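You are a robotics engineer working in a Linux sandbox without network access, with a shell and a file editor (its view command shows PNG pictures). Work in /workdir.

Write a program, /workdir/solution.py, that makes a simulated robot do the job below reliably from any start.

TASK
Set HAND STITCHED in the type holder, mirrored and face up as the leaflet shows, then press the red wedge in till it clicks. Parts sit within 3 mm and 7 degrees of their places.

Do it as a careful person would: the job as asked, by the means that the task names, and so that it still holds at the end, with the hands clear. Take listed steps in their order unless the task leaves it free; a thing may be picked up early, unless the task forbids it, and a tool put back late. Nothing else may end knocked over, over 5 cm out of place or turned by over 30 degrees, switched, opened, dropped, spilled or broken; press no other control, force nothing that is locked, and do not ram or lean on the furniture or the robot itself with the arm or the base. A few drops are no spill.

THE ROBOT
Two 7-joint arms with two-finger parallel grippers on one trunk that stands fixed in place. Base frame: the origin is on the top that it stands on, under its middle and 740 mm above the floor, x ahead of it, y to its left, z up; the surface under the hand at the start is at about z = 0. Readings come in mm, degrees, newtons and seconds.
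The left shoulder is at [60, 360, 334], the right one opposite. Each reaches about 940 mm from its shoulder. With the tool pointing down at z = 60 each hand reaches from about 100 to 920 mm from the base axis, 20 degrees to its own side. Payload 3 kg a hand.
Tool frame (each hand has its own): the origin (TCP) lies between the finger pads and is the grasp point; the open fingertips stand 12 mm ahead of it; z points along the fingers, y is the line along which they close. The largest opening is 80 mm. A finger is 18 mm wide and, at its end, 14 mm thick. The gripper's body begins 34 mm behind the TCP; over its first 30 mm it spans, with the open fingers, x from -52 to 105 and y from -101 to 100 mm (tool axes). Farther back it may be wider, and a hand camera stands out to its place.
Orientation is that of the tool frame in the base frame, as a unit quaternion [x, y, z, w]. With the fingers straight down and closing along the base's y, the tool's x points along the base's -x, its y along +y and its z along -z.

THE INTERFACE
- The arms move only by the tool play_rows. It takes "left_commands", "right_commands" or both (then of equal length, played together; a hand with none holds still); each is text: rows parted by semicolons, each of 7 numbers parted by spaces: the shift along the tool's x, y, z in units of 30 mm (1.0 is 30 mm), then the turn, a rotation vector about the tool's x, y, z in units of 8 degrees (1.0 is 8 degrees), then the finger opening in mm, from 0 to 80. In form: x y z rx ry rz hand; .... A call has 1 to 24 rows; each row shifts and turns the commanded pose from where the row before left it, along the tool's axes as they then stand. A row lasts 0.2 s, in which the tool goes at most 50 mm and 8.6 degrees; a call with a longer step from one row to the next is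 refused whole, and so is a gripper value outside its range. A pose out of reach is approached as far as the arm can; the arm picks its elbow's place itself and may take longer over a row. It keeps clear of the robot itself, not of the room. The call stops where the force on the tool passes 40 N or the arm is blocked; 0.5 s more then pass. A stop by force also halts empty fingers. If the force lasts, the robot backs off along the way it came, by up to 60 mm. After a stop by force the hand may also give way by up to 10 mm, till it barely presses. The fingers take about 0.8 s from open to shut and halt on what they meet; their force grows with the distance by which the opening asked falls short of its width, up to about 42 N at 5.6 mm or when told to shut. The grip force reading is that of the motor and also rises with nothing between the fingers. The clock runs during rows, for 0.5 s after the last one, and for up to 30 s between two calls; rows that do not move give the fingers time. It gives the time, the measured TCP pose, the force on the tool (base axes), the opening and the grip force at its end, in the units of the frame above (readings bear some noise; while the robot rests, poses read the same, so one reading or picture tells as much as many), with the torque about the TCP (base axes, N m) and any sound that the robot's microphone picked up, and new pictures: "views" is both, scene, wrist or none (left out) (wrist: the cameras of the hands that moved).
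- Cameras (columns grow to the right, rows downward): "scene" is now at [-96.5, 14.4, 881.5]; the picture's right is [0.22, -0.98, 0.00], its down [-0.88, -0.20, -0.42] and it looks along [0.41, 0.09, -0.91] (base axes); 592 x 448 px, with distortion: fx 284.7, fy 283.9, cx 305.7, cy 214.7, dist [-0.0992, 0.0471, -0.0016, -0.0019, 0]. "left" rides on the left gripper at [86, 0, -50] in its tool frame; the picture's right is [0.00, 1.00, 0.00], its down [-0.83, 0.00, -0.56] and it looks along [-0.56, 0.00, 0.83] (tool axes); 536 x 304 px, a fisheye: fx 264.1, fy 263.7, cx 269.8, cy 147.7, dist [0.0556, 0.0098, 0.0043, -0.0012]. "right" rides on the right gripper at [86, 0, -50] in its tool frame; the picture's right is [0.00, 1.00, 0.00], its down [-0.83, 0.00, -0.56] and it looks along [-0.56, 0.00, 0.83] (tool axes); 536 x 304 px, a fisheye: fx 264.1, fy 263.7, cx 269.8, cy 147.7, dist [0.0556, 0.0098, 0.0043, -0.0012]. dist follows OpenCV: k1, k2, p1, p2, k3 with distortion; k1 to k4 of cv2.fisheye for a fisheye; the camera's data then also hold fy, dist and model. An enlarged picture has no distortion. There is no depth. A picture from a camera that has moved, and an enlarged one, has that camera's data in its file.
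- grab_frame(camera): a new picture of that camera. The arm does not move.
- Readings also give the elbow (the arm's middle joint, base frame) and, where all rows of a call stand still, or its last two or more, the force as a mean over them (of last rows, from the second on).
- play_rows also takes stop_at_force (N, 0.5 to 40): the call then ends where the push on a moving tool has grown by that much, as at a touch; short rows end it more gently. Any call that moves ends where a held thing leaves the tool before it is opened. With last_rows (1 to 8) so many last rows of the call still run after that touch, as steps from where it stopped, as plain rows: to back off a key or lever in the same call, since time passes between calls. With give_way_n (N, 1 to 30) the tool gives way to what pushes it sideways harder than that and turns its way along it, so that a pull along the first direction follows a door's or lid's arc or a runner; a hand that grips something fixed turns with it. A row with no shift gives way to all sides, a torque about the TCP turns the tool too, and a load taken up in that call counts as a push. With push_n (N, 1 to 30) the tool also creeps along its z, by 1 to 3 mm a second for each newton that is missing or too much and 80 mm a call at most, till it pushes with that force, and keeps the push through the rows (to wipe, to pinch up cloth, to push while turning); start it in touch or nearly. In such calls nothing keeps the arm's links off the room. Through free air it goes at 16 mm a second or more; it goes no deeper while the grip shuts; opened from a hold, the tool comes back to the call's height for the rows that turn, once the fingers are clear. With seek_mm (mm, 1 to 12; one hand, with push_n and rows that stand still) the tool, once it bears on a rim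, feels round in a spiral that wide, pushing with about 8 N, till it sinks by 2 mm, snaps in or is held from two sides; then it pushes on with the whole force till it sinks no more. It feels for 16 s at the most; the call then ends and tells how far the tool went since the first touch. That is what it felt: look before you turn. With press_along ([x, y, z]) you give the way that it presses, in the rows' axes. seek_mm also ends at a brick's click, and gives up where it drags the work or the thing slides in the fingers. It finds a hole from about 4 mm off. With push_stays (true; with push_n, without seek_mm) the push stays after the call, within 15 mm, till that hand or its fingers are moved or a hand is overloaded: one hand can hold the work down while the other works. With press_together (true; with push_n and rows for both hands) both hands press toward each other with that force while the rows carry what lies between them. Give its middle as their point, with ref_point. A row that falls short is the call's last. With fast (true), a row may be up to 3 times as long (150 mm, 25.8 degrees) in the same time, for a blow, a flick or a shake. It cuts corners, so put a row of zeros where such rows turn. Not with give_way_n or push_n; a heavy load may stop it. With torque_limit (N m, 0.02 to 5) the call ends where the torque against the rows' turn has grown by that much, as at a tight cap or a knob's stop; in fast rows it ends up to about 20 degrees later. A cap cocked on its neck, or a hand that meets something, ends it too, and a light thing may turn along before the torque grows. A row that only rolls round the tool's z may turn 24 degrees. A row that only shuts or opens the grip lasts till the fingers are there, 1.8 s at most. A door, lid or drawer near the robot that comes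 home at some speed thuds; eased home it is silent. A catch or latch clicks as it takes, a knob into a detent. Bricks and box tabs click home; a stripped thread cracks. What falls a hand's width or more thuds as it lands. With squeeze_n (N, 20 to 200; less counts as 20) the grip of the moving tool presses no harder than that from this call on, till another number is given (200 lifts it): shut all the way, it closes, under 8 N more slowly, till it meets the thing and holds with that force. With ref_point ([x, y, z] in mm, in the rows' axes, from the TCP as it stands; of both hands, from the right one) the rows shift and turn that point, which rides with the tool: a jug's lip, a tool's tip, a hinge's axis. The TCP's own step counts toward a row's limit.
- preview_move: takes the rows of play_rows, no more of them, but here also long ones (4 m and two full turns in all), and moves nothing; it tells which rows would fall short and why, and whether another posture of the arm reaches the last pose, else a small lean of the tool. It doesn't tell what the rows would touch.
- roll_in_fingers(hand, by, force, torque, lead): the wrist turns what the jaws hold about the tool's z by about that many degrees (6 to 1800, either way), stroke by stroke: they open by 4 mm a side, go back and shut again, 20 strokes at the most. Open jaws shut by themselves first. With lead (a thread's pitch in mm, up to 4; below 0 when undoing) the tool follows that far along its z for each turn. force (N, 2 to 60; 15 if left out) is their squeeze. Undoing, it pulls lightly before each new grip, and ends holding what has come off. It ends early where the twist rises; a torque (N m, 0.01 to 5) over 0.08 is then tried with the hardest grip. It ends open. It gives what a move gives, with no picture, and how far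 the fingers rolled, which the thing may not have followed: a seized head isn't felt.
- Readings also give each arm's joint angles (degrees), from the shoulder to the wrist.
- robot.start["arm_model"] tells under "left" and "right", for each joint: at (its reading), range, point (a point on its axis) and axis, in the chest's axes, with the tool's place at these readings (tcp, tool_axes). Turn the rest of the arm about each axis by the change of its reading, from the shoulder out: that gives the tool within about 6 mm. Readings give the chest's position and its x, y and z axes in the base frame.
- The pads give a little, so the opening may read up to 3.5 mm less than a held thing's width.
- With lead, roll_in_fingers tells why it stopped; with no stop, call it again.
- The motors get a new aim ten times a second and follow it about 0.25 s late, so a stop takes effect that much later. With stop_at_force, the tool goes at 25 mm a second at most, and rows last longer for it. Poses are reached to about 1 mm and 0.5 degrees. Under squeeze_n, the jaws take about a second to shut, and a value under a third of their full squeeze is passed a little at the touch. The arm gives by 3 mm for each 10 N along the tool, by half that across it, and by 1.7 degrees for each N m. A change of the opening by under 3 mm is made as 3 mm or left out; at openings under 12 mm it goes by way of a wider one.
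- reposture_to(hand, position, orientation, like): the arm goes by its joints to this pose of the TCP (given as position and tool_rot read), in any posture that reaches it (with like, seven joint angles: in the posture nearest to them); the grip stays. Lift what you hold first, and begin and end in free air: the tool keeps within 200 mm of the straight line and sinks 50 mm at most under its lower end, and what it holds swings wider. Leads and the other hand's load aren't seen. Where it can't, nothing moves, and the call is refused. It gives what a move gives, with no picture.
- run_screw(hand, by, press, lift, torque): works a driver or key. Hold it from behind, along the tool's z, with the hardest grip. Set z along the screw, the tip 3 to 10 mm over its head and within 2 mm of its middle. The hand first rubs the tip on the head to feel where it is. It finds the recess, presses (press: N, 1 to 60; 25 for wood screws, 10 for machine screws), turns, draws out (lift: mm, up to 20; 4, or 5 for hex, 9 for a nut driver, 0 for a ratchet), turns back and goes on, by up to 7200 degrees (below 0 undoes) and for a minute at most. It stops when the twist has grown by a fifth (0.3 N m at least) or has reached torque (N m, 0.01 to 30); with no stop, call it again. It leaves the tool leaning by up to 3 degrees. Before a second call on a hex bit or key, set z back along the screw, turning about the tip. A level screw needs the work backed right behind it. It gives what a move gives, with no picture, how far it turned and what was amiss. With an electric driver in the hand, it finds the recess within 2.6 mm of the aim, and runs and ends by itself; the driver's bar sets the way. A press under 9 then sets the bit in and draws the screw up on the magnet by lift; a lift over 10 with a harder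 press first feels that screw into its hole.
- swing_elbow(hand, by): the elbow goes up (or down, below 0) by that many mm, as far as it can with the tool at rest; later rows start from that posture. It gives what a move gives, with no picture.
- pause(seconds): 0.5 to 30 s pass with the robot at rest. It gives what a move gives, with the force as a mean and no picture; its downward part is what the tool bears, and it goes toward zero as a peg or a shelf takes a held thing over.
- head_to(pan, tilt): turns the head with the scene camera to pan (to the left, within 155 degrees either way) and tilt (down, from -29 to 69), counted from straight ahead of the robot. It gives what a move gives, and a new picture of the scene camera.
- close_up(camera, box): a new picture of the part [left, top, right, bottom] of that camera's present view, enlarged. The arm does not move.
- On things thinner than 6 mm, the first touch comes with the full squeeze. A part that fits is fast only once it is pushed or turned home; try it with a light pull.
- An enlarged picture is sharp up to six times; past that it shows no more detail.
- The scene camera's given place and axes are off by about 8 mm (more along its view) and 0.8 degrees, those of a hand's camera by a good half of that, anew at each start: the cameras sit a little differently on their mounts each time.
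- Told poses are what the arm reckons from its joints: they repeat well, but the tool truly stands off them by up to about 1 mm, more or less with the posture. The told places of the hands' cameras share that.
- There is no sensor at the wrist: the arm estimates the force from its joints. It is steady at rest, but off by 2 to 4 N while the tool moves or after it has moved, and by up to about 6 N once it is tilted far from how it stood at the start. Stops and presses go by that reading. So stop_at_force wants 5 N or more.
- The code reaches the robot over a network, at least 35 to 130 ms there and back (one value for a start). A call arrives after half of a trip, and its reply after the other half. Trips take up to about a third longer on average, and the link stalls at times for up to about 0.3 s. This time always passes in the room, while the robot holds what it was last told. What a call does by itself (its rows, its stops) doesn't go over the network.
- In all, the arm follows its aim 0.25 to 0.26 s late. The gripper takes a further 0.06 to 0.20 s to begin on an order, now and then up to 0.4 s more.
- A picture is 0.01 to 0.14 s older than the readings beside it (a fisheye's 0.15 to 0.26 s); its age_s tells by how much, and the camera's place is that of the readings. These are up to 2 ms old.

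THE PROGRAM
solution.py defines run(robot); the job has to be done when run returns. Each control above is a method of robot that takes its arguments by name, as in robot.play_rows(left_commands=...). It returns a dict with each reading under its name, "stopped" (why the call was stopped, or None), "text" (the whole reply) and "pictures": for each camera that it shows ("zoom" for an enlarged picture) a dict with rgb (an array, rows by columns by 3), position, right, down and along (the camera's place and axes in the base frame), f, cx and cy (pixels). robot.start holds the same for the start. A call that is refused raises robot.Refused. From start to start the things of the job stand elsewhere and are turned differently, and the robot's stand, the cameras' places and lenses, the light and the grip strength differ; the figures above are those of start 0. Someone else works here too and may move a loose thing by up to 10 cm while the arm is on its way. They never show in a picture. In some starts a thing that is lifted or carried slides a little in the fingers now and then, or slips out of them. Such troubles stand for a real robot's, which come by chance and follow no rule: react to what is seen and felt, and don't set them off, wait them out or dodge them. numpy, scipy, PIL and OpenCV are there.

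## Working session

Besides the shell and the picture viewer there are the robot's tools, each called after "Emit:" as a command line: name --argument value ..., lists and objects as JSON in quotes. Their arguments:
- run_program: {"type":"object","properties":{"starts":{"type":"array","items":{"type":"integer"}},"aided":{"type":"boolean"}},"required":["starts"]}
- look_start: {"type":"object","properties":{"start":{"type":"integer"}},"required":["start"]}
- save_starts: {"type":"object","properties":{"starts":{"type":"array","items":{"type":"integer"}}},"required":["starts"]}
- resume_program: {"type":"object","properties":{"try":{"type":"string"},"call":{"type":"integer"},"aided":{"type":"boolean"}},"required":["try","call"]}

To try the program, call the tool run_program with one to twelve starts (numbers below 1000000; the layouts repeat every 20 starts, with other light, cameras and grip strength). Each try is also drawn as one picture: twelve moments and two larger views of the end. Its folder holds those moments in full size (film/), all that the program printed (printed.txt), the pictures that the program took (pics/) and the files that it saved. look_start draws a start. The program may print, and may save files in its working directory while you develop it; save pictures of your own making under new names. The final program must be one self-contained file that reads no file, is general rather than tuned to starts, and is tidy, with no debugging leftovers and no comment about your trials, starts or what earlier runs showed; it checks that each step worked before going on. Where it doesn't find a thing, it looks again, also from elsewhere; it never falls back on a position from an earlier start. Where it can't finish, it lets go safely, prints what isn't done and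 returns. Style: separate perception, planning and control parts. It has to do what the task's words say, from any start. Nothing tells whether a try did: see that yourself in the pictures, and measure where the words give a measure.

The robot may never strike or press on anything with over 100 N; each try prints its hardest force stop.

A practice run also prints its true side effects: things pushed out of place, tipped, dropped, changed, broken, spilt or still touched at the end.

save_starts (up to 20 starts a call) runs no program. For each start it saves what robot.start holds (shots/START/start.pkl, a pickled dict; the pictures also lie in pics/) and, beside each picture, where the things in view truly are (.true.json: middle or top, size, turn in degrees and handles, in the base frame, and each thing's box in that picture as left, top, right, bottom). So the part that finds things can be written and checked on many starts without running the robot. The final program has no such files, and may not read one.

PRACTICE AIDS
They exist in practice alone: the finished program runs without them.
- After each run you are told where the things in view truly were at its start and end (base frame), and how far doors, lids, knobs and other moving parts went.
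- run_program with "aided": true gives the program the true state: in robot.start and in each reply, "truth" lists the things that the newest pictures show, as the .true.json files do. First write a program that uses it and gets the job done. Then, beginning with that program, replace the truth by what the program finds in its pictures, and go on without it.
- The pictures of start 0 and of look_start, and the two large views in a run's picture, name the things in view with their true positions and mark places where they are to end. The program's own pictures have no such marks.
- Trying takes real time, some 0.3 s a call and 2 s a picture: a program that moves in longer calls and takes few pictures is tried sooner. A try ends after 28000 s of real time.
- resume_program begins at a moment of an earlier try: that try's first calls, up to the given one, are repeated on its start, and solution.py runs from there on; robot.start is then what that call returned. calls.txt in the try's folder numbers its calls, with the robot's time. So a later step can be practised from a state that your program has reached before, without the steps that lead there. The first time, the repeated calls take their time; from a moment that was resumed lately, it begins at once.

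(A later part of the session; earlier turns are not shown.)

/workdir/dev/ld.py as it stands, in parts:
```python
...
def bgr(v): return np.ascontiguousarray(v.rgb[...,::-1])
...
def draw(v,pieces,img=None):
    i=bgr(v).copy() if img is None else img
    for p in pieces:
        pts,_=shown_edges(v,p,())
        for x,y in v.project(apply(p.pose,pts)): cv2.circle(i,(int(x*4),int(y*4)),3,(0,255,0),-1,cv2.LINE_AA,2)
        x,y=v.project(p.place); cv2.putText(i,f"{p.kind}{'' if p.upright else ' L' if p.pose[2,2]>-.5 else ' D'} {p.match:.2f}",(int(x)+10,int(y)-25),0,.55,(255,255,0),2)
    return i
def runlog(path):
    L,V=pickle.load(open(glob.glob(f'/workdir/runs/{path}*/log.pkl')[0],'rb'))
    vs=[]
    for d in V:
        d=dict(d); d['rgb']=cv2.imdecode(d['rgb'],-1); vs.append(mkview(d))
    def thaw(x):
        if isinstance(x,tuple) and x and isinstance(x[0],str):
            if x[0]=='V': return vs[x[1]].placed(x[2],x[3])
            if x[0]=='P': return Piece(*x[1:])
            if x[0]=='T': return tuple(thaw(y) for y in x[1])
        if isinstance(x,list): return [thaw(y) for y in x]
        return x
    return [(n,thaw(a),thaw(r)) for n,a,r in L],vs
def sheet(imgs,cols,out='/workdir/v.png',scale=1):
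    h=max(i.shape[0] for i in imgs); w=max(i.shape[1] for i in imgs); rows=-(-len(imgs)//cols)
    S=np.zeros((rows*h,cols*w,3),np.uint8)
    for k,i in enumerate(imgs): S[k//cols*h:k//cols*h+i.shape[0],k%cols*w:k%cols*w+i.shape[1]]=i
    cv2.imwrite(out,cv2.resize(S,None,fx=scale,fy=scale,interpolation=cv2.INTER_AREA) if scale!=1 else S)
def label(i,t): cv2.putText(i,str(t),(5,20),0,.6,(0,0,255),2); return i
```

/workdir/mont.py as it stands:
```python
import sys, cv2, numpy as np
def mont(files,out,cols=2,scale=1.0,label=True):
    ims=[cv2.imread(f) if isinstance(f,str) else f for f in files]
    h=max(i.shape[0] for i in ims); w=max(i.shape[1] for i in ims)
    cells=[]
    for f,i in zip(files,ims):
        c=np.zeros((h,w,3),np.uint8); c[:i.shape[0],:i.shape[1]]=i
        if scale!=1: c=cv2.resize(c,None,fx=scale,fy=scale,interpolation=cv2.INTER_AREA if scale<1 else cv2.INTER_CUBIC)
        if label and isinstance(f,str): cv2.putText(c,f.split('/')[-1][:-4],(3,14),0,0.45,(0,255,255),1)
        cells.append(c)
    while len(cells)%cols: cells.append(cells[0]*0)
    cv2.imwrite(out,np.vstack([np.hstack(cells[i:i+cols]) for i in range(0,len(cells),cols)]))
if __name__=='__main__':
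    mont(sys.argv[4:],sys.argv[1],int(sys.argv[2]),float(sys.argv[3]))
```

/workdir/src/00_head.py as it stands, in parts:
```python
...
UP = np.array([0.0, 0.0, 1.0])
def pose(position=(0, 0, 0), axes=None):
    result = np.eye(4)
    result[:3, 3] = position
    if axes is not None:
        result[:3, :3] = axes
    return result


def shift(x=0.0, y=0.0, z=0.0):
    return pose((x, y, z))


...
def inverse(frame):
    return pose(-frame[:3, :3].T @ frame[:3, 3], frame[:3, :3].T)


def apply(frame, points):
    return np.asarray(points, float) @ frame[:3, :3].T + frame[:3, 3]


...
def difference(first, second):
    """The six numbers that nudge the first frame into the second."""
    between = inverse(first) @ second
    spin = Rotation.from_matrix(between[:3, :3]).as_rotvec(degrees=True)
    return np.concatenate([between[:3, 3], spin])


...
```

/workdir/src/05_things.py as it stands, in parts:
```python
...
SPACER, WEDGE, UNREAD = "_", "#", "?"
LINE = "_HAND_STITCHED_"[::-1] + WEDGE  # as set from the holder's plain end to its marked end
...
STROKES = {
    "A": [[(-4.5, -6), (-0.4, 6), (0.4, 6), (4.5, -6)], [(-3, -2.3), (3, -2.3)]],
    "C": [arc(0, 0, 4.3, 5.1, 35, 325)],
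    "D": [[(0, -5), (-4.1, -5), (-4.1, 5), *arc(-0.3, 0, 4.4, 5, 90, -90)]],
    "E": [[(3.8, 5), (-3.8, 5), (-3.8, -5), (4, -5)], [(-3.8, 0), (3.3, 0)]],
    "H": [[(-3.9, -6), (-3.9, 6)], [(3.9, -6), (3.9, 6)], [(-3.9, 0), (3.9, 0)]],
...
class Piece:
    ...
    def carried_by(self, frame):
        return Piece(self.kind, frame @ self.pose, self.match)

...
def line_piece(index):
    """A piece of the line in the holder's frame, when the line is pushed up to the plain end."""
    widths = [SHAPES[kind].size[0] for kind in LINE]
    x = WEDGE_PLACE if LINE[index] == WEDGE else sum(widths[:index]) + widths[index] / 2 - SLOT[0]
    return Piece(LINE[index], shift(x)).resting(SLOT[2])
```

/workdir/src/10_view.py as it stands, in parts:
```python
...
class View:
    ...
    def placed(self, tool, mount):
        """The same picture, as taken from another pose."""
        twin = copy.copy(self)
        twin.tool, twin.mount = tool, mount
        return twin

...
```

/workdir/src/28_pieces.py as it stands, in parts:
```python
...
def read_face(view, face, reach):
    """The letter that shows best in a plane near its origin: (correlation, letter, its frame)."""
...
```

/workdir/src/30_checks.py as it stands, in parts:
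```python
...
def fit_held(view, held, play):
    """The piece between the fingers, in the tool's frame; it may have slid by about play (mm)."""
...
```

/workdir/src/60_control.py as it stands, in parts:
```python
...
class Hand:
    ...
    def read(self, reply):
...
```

```bash
cd /workdir && grep -v '    move' runs/017_start0/out.txt | grep -v find_pieces | grep -v fit_held| sed 's/z\[[^]]*\]//g' | cut -c1-170 | head -120; grep -B3 -A3 TROUBLE runs/017_start0/out.txt | cut -c1-330
```

```text
   9.5 #5    fit_mount (v0, v1)  => [[ 83.5  -2.6 -54.8] h89.4 l0.4] (0.2s)
  15.5 #9    fit_mount (v2, v3)  => [[ 82.5   2.5 -55.7] h90.1 l-0.4] (0.2s)
  37.7 #24    spot_holder (v4, v5, v6, v7, v8)  => [[318.  -8.   0.] h-0.0 l0.0] (0.6s)
  37.7 #24    spot_trays (v4, v5, v6, v7, v8)  => ([[ 291. -206.    0.] h-0.0 l0.0], [[276. 313.   0.] h5.0 l0.0]) (0.9s)
  41.4 #27    fit_holder (v9, v10) [[318.  -8.   0.] h-0.0 l0.0] => ([[320.1  -8.3   0. ] h-0.8 l0.0], 0.71) (0.2s)
  41.4 #27    find_set v9 0 nominal -101.5 => <_ [-97.5   0.   26. ] h-0.0  m0.52> (0.0s)
  41.4 #27    find_set v9 1 nominal -89.0 => None (0.1s)
  52.3 #31 PLAN 0 Carry(0.75 left <_ [ 295.  -254.9   15. ] h92.0  m0.88> [[ 295.  -254.9   28. ] h-88.0 l-0.0] -> [[218.6  -6.9  39. ] h179.2 l-0.0] True) (0.2s)
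  68.3 #35    find_again v13 <_ [ 295.  -254.9   15. ] h92.0  m0.88> => <_ [ 295.7 -255.1   15. ] h92.5  m0.84> (0.1s)
  77.3 #40 HELD [-0.5 -0.1 -0.8  0.   1.  -0. ]
  77.3 #41    fit_holder (v15) [[320.1  -8.3   0. ] h-0.8 l0.0] => ([[320.9  -9.3   0. ] h-1.1 l0.0], 0.50) (0.0s)
  85.3 #46    find_set v16 0 nominal -101.5 => <_ [-102.    0.   26.] h-0.0  m0.73> (0.0s)
  85.3 #46 PLAN 1 Carry(0.81 right <D [336.3 270.3  15.8] h-81.9  m0.91> [[336.7 267.7  28. ] h98.1 l-0.0] -> [[234.6  -7.7  39. ] h178.9 l-0.0] True) (0.1s)
  86.4 #47     swing_elbow None [ 12.  12.  49. 155. -26.  19. -96.]
  95.7 #50     reposture_to None [ -1. -36.   1. 116.   0. 100.  -0.]
 101.3 #53    find_again v17 <D [336.3 270.3  15.8] h-81.9  m0.91> => <D [336.6 270.8  15.8] h-81.7  m0.85> (0.2s)
 110.4 #58 HELD [ 0.3 -0.  -0.5  0.   0.3 -0. ]
 110.4 #59    fit_holder (v19) [[320.9  -9.3   0. ] h-1.1 l0.0] => ([[320.8  -8.6   0. ] h-1.0 l0.0], 0.57) (0.0s)
 110.4 #59    find_set v19 0 nominal -101.5 => <_ [-102.5    0.    26. ] h-0.0  m0.61> (0.0s)
 118.4 #64    find_set v20 1 nominal -89.0 => <D [-90.    0.   26.8] h-0.0  m0.80> (0.0s)
 118.4 #64 PLAN 2 Carry(0.73 left <E [ 344.9 -254.9   15.8] h-90.3  m0.89> [[ 344.9 -257.6   28. ] h-90.3 l-0.0] -> [[248.6  -7.3  39. ] h-1.0 l-0.0] True) (0.1s)
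 119.4 #65     swing_elbow None [ 12.  10.  47. 156. -23.  18. -99.]
 128.6 #68     reposture_to None [ -1. -36.   1. 116.   0. 100.  -0.]
 134.2 #71    find_again v21 <E [ 344.9 -254.9   15.8] h-90.3  m0.89> => <E [ 345.4 -255.4   15.8] h-90.4  m0.83> (0.2s)
 143.3 #76 HELD [ 0.6  0.  -0.9  0.   1.4 -0. ]
 143.3 #77    fit_holder (v23) [[320.8  -8.6   0. ] h-1.0 l0.0] => ([[321.5  -9.2   0. ] h-1.1 l0.0], 0.56) (0.0s)
 143.3 #77    find_set v23 1 nominal -89.0 => <D [-89.5   0.   26.8] h-0.0  m0.73> (0.0s)
 150.3 #82    find_set v24 2 nominal -75.0 => <E [-75.5   0.   26.8] h-0.0  m0.88> (0.0s)
 150.3 #82 PLAN 3 Carry(0.60 left <H [ 245.4 -255.    15.8] h91.4  m0.91> [[ 245.4 -252.3   28. ] h-88.6 l-0.0] -> [[263.3  -8.1  39. ] h178.9 l-0.0] True) (0.1s)
 154.0 #84    find_again v25 <H [ 245.4 -255.    15.8] h91.4  m0.91> => <H [ 245.3 -256.3   15.8] h91.8  m0.83> (0.2s)
 163.2 #89 HELD [ 0.6 -0.  -0.5 -0.   0.5 -0. ]
 163.2 #90    fit_holder (v27) [[321.5  -9.2   0. ] h-1.1 l0.0] => ([[321.6  -8.8   0. ] h-0.9 l0.0], 0.56) (0.0s)
 163.2 #90    find_set v27 2 nominal -75.0 => <E [-76.5   0.   26.8] h-0.0  m0.91> (0.0s)
 171.1 #95    find_set v28 3 nominal -61.0 => <H [-62.5   0.   26.8] h-0.0  m0.93> (0.0s)
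 171.1 #95 PLAN 4 Carry(0.64 left <C [ 326.1 -219.1   15.8] h-61.2  m0.87> [[ 327.4 -221.5   28. ] h-61.2 l-0.0] -> [[277.3  -8.1  39. ] h-0.9 l-0.0] True) (0.1s)
 172.4 #96     swing_elbow None [  6.  15.  49. 151. -31.  22. -97.]
 176.3 #98    find_again v29 <C [ 326.1 -219.1   15.8] h-61.2  m0.87> => <C [ 326.6 -219.7   15.8] h-60.9  m0.77> (0.2s)
 184.7 #103 HELD [ 0.4  0.  -1.   0.   1.2 -0. ]
 184.7 #104    fit_holder (v31) [[321.6  -8.8   0. ] h-0.9 l0.0] => ([[321.6  -8.9   0. ] h-1.2 l0.0], 0.57) (0.0s)
 184.7 #104    find_set v31 3 nominal -61.0 => None (0.0s)
 184.7 #104 TROUBLE the holder is not where it was
 214.6 #122    spot_holder (v32, v33, v34, v35, v36)  => [[321.  -8.   0.] h-0.0 l0.0] (0.6s)
 214.6 #122    spot_trays (v32, v33, v34, v35, v36)  => ([[ 294. -206.    0.] h-0.0 l0.0], [[276. 313.   0.] h5.0 l0.0]) (0.9s)
 218.4 #125    fit_holder (v37, v38) [[321.  -8.   0.] h-0.0 l0.0] => ([[319.8  -8.2   0. ] h-0.9 l0.0], 0.70) (0.2s)
 218.4 #125    find_set v37 0 nominal -101.5 => <_ [-100.2    0.    26. ] h-0.0  m0.71> (0.0s)
 218.4 #125    find_set v37 1 nominal -89.0 => <D [-87.5   0.   26.8] h-0.0  m0.94> (0.0s)
 218.4 #125    find_set v37 2 nominal -75.0 => <E [-73.5   0.   26.8] h-0.0  m0.95> (0.0s)
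 218.4 #125    find_set v37 3 nominal -61.0 => <H [-60.    0.   26.8] h-0.0  m0.95> (0.0s)
 218.4 #125    find_set v37 4 nominal -47.0 => None (0.0s)
 228.5 #129 PLAN 4 Carry(0.64 left <C [ 326.  -219.3   15.8] h-61.6  m0.88> [[ 327.3 -221.7   28. ] h-61.6 l-0.0] -> [[275.5  -7.5  39. ] h-0.9 l-0.0] True) (0.1s)
 234.4 #130     swing_elbow None [44. 44. 26. 81. 13. 65. 73.]
 245.6 #134    find_again v41 <C [ 326.  -219.3   15.8] h-61.6  m0.88> => <C [ 325.8 -220.2   15.8] h-60.7  m0.78> (0.2s)
 254.1 #139 HELD [ 0.6  0.  -1.2  0.   1.2 -0. ]
 254.1 #140    fit_holder (v43) [[319.8  -8.2   0. ] h-0.9 l0.0] => ([[319.8  -9.2   0. ] h-1.3 l0.0], 0.55) (0.0s)
 254.1 #140    find_set v43 3 nominal -61.0 => None (0.0s)
 254.1 #140 TROUBLE the holder is not where it was
 284.0 #158    spot_holder (v44, v45, v46, v47, v48)  => [[321.  -8.   0.] h-0.0 l0.0] (0.5s)
 284.0 #158    spot_trays (v44, v45, v46, v47, v48)  => ([[ 294. -206.    0.] h-0.0 l0.0], [[276. 313.   0.] h5.0 l0.0]) (0.8s)
 287.6 #161    fit_holder (v49, v50) [[321.  -8.   0.] h-0.0 l0.0] => ([[320.2  -8.1   0. ] h-0.9 l0.0], 0.74) (0.2s)
 287.6 #161    find_set v49 0 nominal -101.5 => <_ [-100.8    0.    26. ] h-0.0  m0.70> (0.0s)
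 287.6 #161    find_set v49 1 nominal -89.0 => <D [-88.    0.   26.8] h-0.0  m0.95> (0.0s)
 287.6 #161    find_set v49 2 nominal -75.0 => <E [-74.5   0.   26.8] h-0.0  m0.94> (0.0s)
 287.6 #161    find_set v49 3 nominal -61.0 => <H [-60.5   0.   26.8] h-0.0  m0.96> (0.0s)
 287.6 #161    find_set v49 4 nominal -47.0 => None (0.0s)
 298.5 #166 PLAN 4 Carry(0.64 left <C [ 325.1 -219.6   15.8] h-61.4  m0.87> [[ 326.4 -221.9   28. ] h-61.4 l-0.0] -> [[275.9  -7.4  39. ] h-0.9 l-0.0] True) (0.1s)
 310.2 #168     reposture_to None [ -1. -36.   0. 116.   0. 100.  -0.]
 314.8 #170    find_again v53 <C [ 325.1 -219.6   15.8] h-61.4  m0.87> => <C [ 326.6 -220.    15.8] h-60.7  m0.78> (0.2s)
 322.3 #174 TROUBLE a piece slipped out of the fingers
 328.0 #176 END
 184.7 #103 HELD [ 0.4  0.  -1.   0.   1.2 -0. ]
 184.7 #104    fit_holder (v31) [[321.6  -8.8   0. ] h-0.9 l0.0] => ([[321.6  -8.9   0. ] h-1.2 l0.0], 0.57) (0.0s)
 184.7 #104    find_set v31 3 nominal -61.0 => None (0.0s)
 184.7 #104 TROUBLE the holder is not where it was
 185.7 #105     move left [[281.5  -8.2  76.5] h-0.9 l-0.0] 1  err [-0.4 -0.  -0.5  0.1 -0.1  0. ] F [ 0.3 -1.6 -1.2] gap 15.0 q [ 50  12   8 150  -6  17  62]  
 188.5 #106     move left [[ 327.9 -222.    61.2] h-60.9 l-0.0] 5  err [ 0.7 -0.1 -0.6  0.2 -0.1 -0.1] F [-0.9  1.3 -1.6] gap 15.0 q [ 48  40  18 106 -19  37  16]  
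 190.6 #107     move left [[ 327.9 -222.    28.7] h-60.9 l-0.0] 2 6.0 err [-0.1 -0.4 -3.3  0.3  0.  -0.1] F [-0.7  0.9  2.4] gap 15.0 q [ 49  44  16 104 -20  35  17] stopped in row 6 (left hand): the force on the tool changed by as much as was asked; the commanded pose now lies on the row's line, as far along as the tool got 
--
 254.1 #139 HELD [ 0.6  0.  -1.2  0.   1.2 -0. ]
 254.1 #140    fit_holder (v43) [[319.8  -8.2   0. ] h-0.9 l0.0] => ([[319.8  -9.2   0. ] h-1.3 l0.0], 0.55) (0.0s)
 254.1 #140    find_set v43 3 nominal -61.0 => None (0.0s)
 254.1 #140 TROUBLE the holder is not where it was
 255.2 #141     move left [[279.8  -7.5  75.1] h-0.9 l-0.0] 1  err [-0.3 -0.3  0.8  0.1 -0.1  0.1] F [ 1.3  0.2 -1.3] gap 15.0 q [ 44  13  13 150 -10  17  66]  
 258.0 #142     move left [[ 327.2 -222.7   60.3] h-60.7 l-0.1] 5  err [-0.5  0.8 -0.6  0.3 -0.1 -0. ] F [-0.2  0.6 -0.5] gap 15.0 q [ 44  41  22 105 -23  38  19]  
 260.1 #143     move left [[ 327.2 -222.7   27.8] h-60.7 l-0.1] 2 6.0 err [-0.1  0.4 -0.8  0.3 -0.1 -0. ] F [0.5 0.2 1.2] gap 15.0 q [ 46  45  20 104 -24  35  20]  
--
 317.8 #171     move left [[ 327.9 -222.4   28. ] h-60.7 l-0.0] 2 9.0 err [ 0.4 -0.3 -0.1 -0.2  0.1  0.1] F [-0.5  0.5  2.2] gap 24.6 q [ 43  46  24 103 -29  37  23]  
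 319.5 #172     move left  0  err [0. 0. 0. 0. 0. 0.] F [-0.4  0.5  2.4] gap 15.0 q [ 43  46  24 103 -29  37  23]  
 320.7 #173     move left [[ 327.9 -222.4   60. ] h-60.7 l-0.0] 1  err [ 0.3 -0.6  0.  -0.1  0.1  0.1] F [ 0.2  0.4 -2.2] gap 15.0 q [ 41  42  25 105 -27  39  22]  
 322.3 #174 TROUBLE a piece slipped out of the fingers
 322.3 #174     move left [[279.4  -7.5  75.1] h-0.9 l-0.0] 5  err [ -25.  -103.2    7.5    0.5   -0.2   28.8] F [-2.2 -0.9 -1.5] gap 0.0 q [ 40  26  21 130 -21  26  48] exc 
 323.2 #175     move left [[ 302.8 -111.1   75. ] h-29.7 l-0.3] 1  err [0.2 0.1 0.2 0.  0.  0. ] F [-0.9 -0.5 -1.7] gap 0.0 q [ 39  25  22 131 -20  27  47]  
 328.0 #176     move left [[390.  360.1 580. ] h-0.0 l-0.0] 4  err [-0.5  0.   0.4 -0.1  0.1  0.3] F [-0.8 -2.5 -1.7] gap 0.0 q [  8 -36  -5 116  -3 100   3]  
```

```bash
cd /workdir && cat > /tmp/a.py <<'E'
exec(open('/workdir/dev/ld.py').read())
L,V=runlog('017_start14'); L0,V0=runlog('017_start0')
ims=[label(bgr(V[n]),n) for n in (9,15,16,19,26,20,61,64)]+[label(bgr(V0[n]),n) for n in (16,19,31,37)]
sheet(ims,4,scale=.9)
E
python /tmp/a.py
```

```text
(no output)
```

View /workdir/v.png

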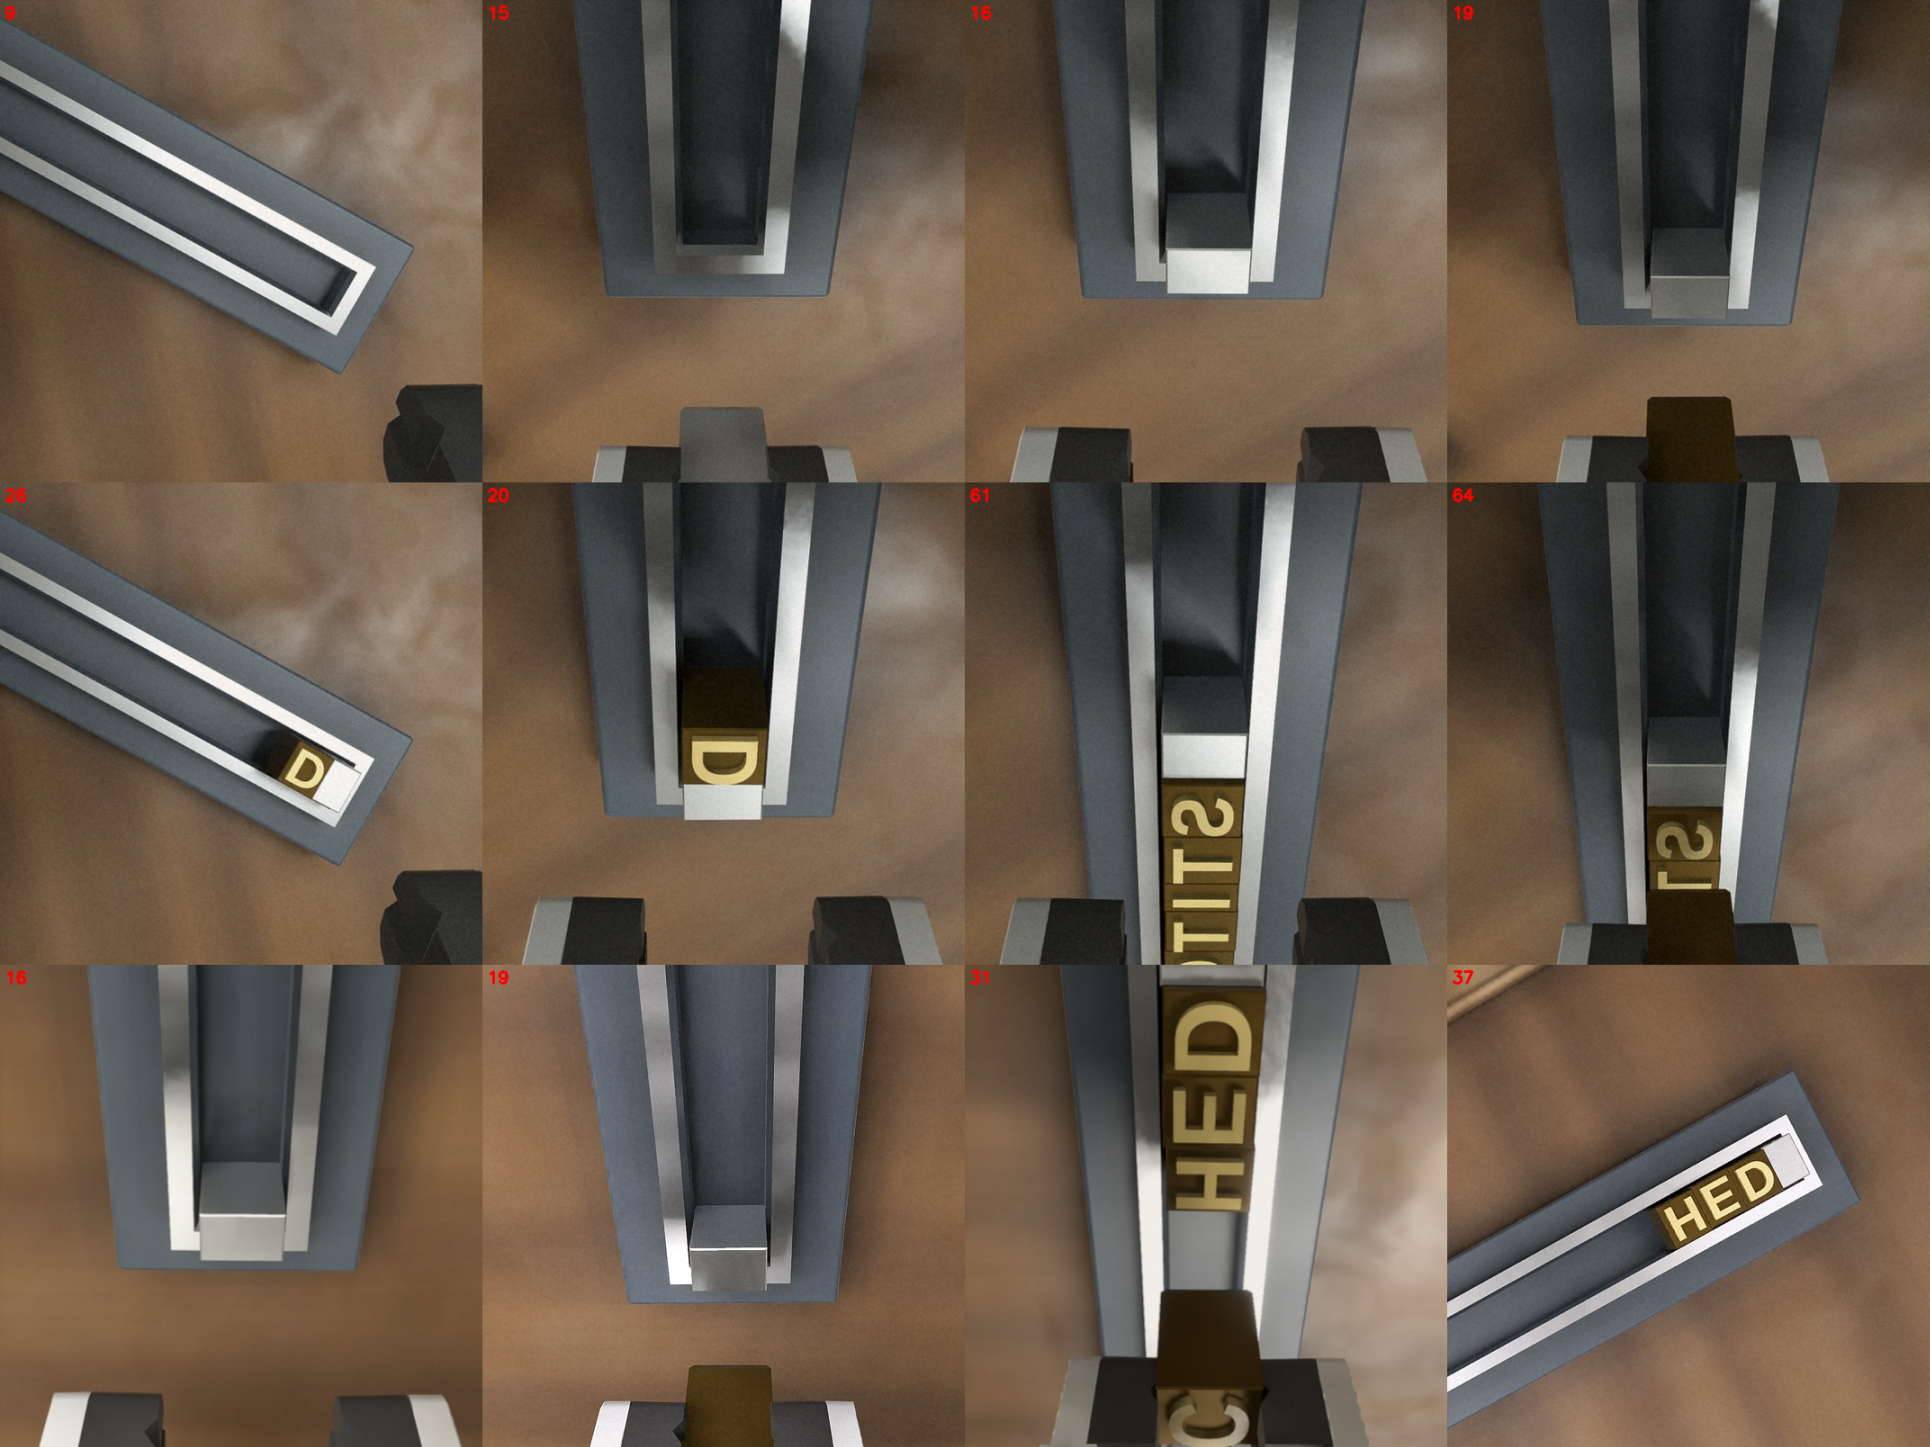

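```bash
cd /workdir && cat > dev/t_held.py <<'E'
exec(open('/workdir/dev/ld.py').read())
ims=[]
crop=lambda i: i[60:500,110:430]
for run in sys.argv[1:]:
  for d in sorted(glob.glob(f'/workdir/runs/{run}*')):
    L,V=runlog(d.split('/')[-1]+'/../'+d.split('/')[-1]) if 0 else runlog(d.split('/')[-1])
    for n,a,r in L:
        if n=='fit_held':
            v=a[0]; r=fit_held(*a); w=a[1].carried_by(v.tool)
            tr=''
            if v.truth:
                t=min(v.truth,key=lambda t:np.linalg.norm(np.array(t['centre'])-w.place))
                c=np.array(t['centre'])-UP*(0.75 if a[1].kind in STROKES else 3 if a[1].kind==WEDGE else 0)
                tr=(apply(inverse(v.tool),c)-a[1].place).round(1),t['tilt']
            e=difference(a[1].pose,r.pose)
            print(d[-12:],v.n,a[1].kind,(r.place-a[1].place).round(1),round(e[4],1),f'{r.match:.2f}','true',tr)
            if np.abs(r.place-a[1].place).max()>1.6 or abs(e[4])>3:
                v=v.placed(np.eye(4),v.mount); ims+=[label(crop(draw(v,[a[1]])).copy(),v.n),crop(draw(v,[r]))]
if ims: sheet(ims[:24],6)
E
sed -i "s#glob.glob(f'/workdir/runs/{path}\*/log.pkl')\[0\]#sorted(glob.glob(f'/workdir/runs/{path}*/log.pkl'),key=len)[0]#" dev/ld.py
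python dev/t_held.py 017
cat > /tmp/a.py <<'E'
exec(open('/workdir/dev/ld.py').read())
for run in ('017_start14','017_start0'):
  L,V=runlog(run)
  for n,a,r in L:
    if n=='find_set' and r is None and LINE[a[2]] in STROKES:
        p=line_piece(a[2]).carried_by(a[1]); f=p.pose@shift(z=12.25)
        s,l,fr=read_face(a[0],f,5.0); print(a[0].n,LINE[a[2]],s,l,difference(f,fr))
E
python /tmp/a.py
```

```text
s/017_start0 14 _ [-0.5  0.1  0.8] 1.0 0.87 true (array([-0.3, -0.4, -0.3]), 0)
s/017_start0 18 D [0.3 0.  0.5] 0.3 0.83 true (array([-0. , -0.1,  0.5]), 0)
s/017_start0 22 E [-0.6  0.   0.9] 1.4 0.82 true (array([ 1.1,  0.2, -0.3]), 0)
s/017_start0 26 H [0.6 0.  0.5] 0.5 0.75 true (array([ 0.5, -0.6,  0.7]), 0)
s/017_start0 30 C [-0.4  0.   1. ] 1.2 0.73 true (array([1.3, 0.1, 0.5]), 0)
s/017_start0 42 C [-0.6  0.   1.2] 1.2 0.68 true (array([ 1.4,  0.5, -0.3]), 0)
/017_start14 14 _ [-0.3 -0.1  0.2] 0.8 0.87 true (array([ 0.3,  0.5, -0.2]), 0)
/017_start14 18 D [ 1.  -0.1 -0.3] 0.3 0.83 true (array([ 2. ,  0.5, -0.4]), 0)
/017_start14 31 E [-0.5  0.1  0.9] 1.2 0.78 true (array([ 0.1, -0.4, -0.5]), 0)
/017_start14 35 H [ 0.7 -0.1 -0.6] 0.3 0.80 true (array([ 1. ,  0.9, -0.6]), 0)
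/017_start14 39 C [0.3 0.1 0.5] -0.8 0.73 true (array([ 0.8,  0.3, -0. ]), 0)
/017_start14 43 T [ 3.6 -0.  -1.4] -3.6 0.86 true (array([1.5, 0.3, 0.2]), 0)
/017_start14 47 I [0.3 0.2 0.5] 0.7 0.88 true (array([ 0.9,  0.1, -0.3]), 0)
/017_start14 51 T [-0.1  0.2  0.8] 1.5 0.84 true (array([ 0.8, -0.3, -0.3]), 0)
/017_start14 55 S [-1.3  0.1  0.9] 1.6 0.79 true (array([-0.4, -0.4, -0.3]), 0)
/017_start14 59 _ [ 3.1  0.  -1.6] -2.9 0.92 true (array([ 0.5,  1.1, -0.2]), 0)
/017_start14 63 D [ 0.8 -0.2 -0.8] -0.0 0.78 true (array([1.1, 0.7, 0. ]), 0)
/017_start14 76 N [ 0.2 -0.1 -0. ] -1.0 0.80 true (array([ 0.7,  0.5, -0.6]), 0)
9 D 0.5264894366264343 P [ -2.5  -1.    0.    0.    0.  -67.5]
20 D 0.7794350981712341 I [ 3.5 -0.   0.   0.   0.   0. ]
26 E 0.5840761065483093 L [ -5.    5.    0.    0.    0.  172.5]
65 D 0.7793088555335999 I [  2.   -0.5   0.    0.    0.  180. ]
72 N 0.5501951575279236 P [  1.   -2.    0.    0.    0.  -82.5]
77 D 0.753797173500061 I [  3.5   0.5   0.    0.    0.  180. ]
9 D 0.5129479765892029 P [ -2.5  -0.5   0.    0.    0.  -67.5]
31 H 0.737564206123352 I [ -4.   0.   0.   0.   0. 180.]
37 C 0.5811906456947327 L [ -5.    5.    0.    0.    0.  172.5]
43 H 0.7508503198623657 I [ -2.5   0.    0.    0.    0.  180. ]
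49 C 0.5523741841316223 L [ -5.   5.   0.   0.   0. 165.]
```

View /workdir/v.png

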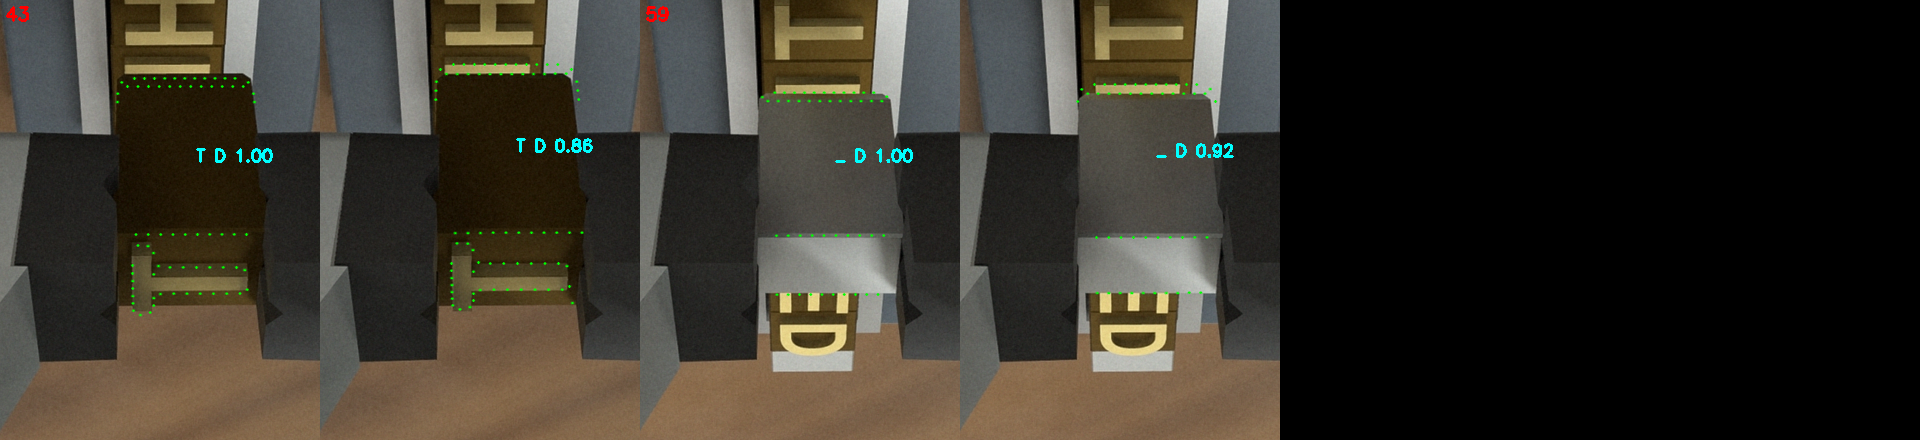

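```bash
cd /workdir && grep -E '    move|swing|repost' runs/017_start14/out.txt | grep -vE 'move [a-z]+  0' | sed -E 's/err \[[^]]*\] F \[[^]]*\] gap [0-9.]+//' | cut -c1-130 | awk 'NR>95 && NR<175'
```

```text
 293.3 #167     move left [[287.4  55.8  88. ] h-43.9 l0.3] 1   q [ 31   5  21 159  -7  17  14]  
 295.8 #169     move left [[ 294.9 -157.1   76. ] h-95.1 l-0.0] 5   q [ 39  31  26 122 -24  33 -13]  
 298.7 #171     move left [[ 295.1 -158.2   28. ] h-95.1 l-0.0] 2 9.0  q [ 42  37  22 120 -28  28 -10]  
 301.4 #173     move left [[ 295.1 -158.2   60. ] h-95.1 l-0.0] 1   q [ 40  33  24 122 -26  31 -12]  
 303.8 #174     move left [[297.7  45.9  75.6] h-43.9 l-0.0] 5   q [ 32   9  18 156 -12  15  18]  
 306.2 #177     move left [[297.4  46.4  40.8] h-44.0 l-0.1] 2 12.0  q [ 37  17  11 155 -20   9  24]  
 307.9 #178     move left [[294.3  49.4  40.8] h-44.0 l-0.1] 1 9.0  q [ 38  16  11 156 -20   9  24]  
 310.8 #180     move left [[294.3  49.4  88.8] h-44.0 l-0.1] 1   q [ 30   6  21 158  -8  16  15]  
 313.1 #182     move left [[ 245.4 -157.2   76. ] h-88.2 l-0.0] 5   q [ 43  28  26 126 -24  30  -1]  
 316.0 #184     move left [[ 245.4 -157.3   28. ] h-87.3 l-0.0] 2 9.0  q [ 46  35  21 124 -28  26   3]  
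 318.9 #186     move left [[ 245.4 -157.3   60. ] h-87.3 l-0.0] 1   q [ 44  30  24 126 -26  29   1]  
 321.0 #187     move left [[307.9  36.3  75.6] h-44.0 l-0.0] 5   q [ 31  11  18 154 -12  16  17]  
 323.4 #190     move left [[307.6  36.7  40.8] h-44.0 l-0.1] 2 12.0  q [ 37  18  12 152 -20  11  24]  
 325.2 #191     move left [[304.5  39.7  40.8] h-44.0 l-0.1] 1 9.0  q [ 37  17  11 153 -20  10  24]  
 328.0 #193     move left [[304.5  39.7  88.8] h-44.0 l-0.1] 1   q [ 30   8  20 156  -9  17  16]  
 332.2 #195     move left [[390.  360.1 580. ] h-0.0 l-0.0] 4   q [  6 -36  -3 116  -2 100   2]  
 337.3 #196     move right [[321.3 355.5  76. ] h87.7 l-0.0] 5   q [ 47  65  38  65 -38  62  -2]  
 338.2 #197     move right [[321.3 355.5  76. ] h87.7 l-0.0] 1   q [ 47  65  37  66 -39  61  -2]  
 341.1 #199     move right [[321.7 356.6  28. ] h87.3 l-0.0] 2 9.0  q [ 48  70  37  62 -41  59  -1]  
 343.8 #201     move right [[321.7 356.6  60. ] h87.3 l-0.0] 1   q [ 47  67  38  64 -40  61  -1]  
 346.1 #202     move right [[293.6  50.2  75.1] h136.0 l-0.0] 5   q [  0  32  54 138 -52  33 -39]  
 349.5 #205     move right [[317.3  28.   40.3] h136.4 l-0.0] 2 12.0  q [  1  35  47 138 -59  30 -39]  
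 351.0 #206     move right [[314.5  30.6  40.3] h136.4 l-0.0] 1 9.0  q [  2  35  47 138 -59  30 -38]  
 353.9 #208     move right [[314.5  30.6  88.3] h136.4 l-0.0] 1   q [ -6  29  57 140 -49  32 -45]  
 355.4 #210     swing_elbow None [ 18.  18.  36. 143. -26.  25. -61.]
 357.9 #211     move right [[271.8 364.3  76. ] h83.0 l-0.0] 5   q [ 60  58  21  70 -21  56   0]  
 360.9 #213     move right [[271.5 365.6  28. ] h83.4 l-0.0] 2 9.0  q [ 61  64  19  67 -22  53   0]  
 363.5 #215     move right [[271.5 365.6  60. ] h83.4 l-0.0] 1   q [ 60  60  20  68 -21  55   0]  
 366.1 #216     move right [[300.5  44.   74.8] h136.4 l-0.0] 5   q [ 21  21  34 141 -30  24 -56]  
 369.5 #219     move right [[324.7  21.1  40. ] h136.4 l0.0] 2 12.0  q [ 22  26  27 141 -36  20 -55]  
 371.0 #220     move right [[322.   23.8  40. ] h136.4 l0.0] 1 9.0  q [ 23  26  27 140 -36  20 -54]  
 373.9 #222     move right [[322.   23.8  88. ] h136.4 l0.0] 1   q [ 16  18  36 143 -26  24 -62]  
 374.7 #224     move right [[321.6  23.6  88.1] h136.4 l0.0] 1   q [ 16  18  36 143 -26  24 -62]  
 379.9 #225     move right [[ 390.  -359.9  580. ] h-0.0 l-0.0] 4   q [-31 -39  18 115  12 102 -14]  
 381.6 #226     move left [[390.  360.1 580. ] h-0.0 l-0.0] 4   q [  5 -36  -3 116  -2 100   2]  
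 383.8 #227     move left [[329.3 500.  313.1] h-0.0 l28.0] 1   q [ -2 -26 -18 145 -15  88 -12]  
 385.6 #229     move left [[309.3 295.  313.1] h-0.0 l28.0] 1   q [ 10 -33   0 151   5  90  10]  
 387.6 #231     move left [[303.6  97.1 311.4] h-40.0 l20.0] 1   q [ 28 -20  17 140   7  80   1]  
 391.0 #233     move left [[390.  360.1 580. ] h-0.0 l-0.0] 4   q [  8 -37  -5 116  -3 100   4]  
 392.8 #234     move right [[ 390.  -359.9  580. ] h-0.0 l-0.0] 4   q [-31 -40  18 116  12 102 -14]  
 395.1 #235     move right [[ 309.3 -185.   313.1] h-0.0 l28.0] 1   q [-23 -37  45 144  29  95   3]  
 397.1 #237     move right [[303.6  12.9 311.4] h40.0 l20.0] 1   q [-24 -18  73 124  19  83   0]  
 400.6 #239     swing_elbow None [-18. -14.  69. 124.  16.  82.   3.]
 402.3 #240     move right [[307.1  69.6 212.9] h75.0 l30.0] 3   q [  7  32  63 111 -29  88   8]  
 404.2 #243     swing_elbow None [ 25.  21.  41. 112. -18.  83.  -1.]
 410.5 #245     move right [[285.6 294.8 193. ] h-150.0 l30.0] 5   q [ 39  34  39 106 -68  42 -90]  
 419.1 #248     move right [[ 320.4 -187.8  193. ] h30.0 l30.0] 5   q [-14 -13  47 149  10  71  -6]  
 422.4 #250     swing_elbow None [ 22.  -9.  10. 149.   3.  70.   0.]
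 426.3 #251     move right [[256.8 265.8  76. ] h85.0 l-0.0] 5   q [ 52  41  22 102 -22  41   1]  
 429.2 #253     move right [[257.6 267.1  28. ] h84.2 l-0.0] 2 9.0  q [ 54  47  20 100 -24  38   3]  
 431.9 #255     move right [[257.6 267.1  60. ] h84.2 l-0.0] 1   q [ 53  43  21 101 -23  40   2]  
 434.2 #256     move right [[310.4  34.9  75.4] h136.2 l-0.0] 5   q [ 19  21  34 142 -29  24 -58]  
 435.4 #259     move right [[310.6  34.9  75.7] h136.3 l-0.0] 1   q [ 19  21  34 142 -29  24 -58]  
 439.8 #260     move right [[258.2 272.8  60.4] h-95.8 l-0.1] 5   q [  32   57   48   96  -52   52 -163]  
 442.0 #261     move right [[258.2 272.8  27.9] h-95.8 l-0.1] 2 6.0  q [  33   60   46   95  -54   50 -162] stopped in row 6 (righ
 444.9 #263     move right [[257.9 272.9  76.6] h-96.0 l-0.2] 1   q [  31   55   49   97  -51   53 -163]  
 446.3 #264     swing_elbow None [  55.   42.   19.  100.  -19.   42. -180.]
 456.1 #266     move right [[ 390.  -359.9  580. ] h-0.0 l-0.0] 4   q [-118   47  152  140  -21   84  -51] stopped in row 11 (righ
 461.2 #267     reposture_to None [ -1. -36.   1. 116.   0. 100.  -0.]
```

```bash
cd /workdir && grep 'row 11' runs/017_start14/out.txt | cut -c100-600; ls runs/011_start20/film | head -3; python mont.py v.png 5 0.6 $(for d in runs/01[12]_*; do ls $d/film/* | sed -n 2p; done)
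```

```text
.1 -95.6] F [-1.2 -0.8 -1. ] gap 24.2 q [-118   47  152  140  -21   84  -51] stopped in row 11 (right hand): the arm was blocked (forearm on something outside); the commanded pose is now the measured one 
00_0s.png
01_0s.png
02_5s.png
```

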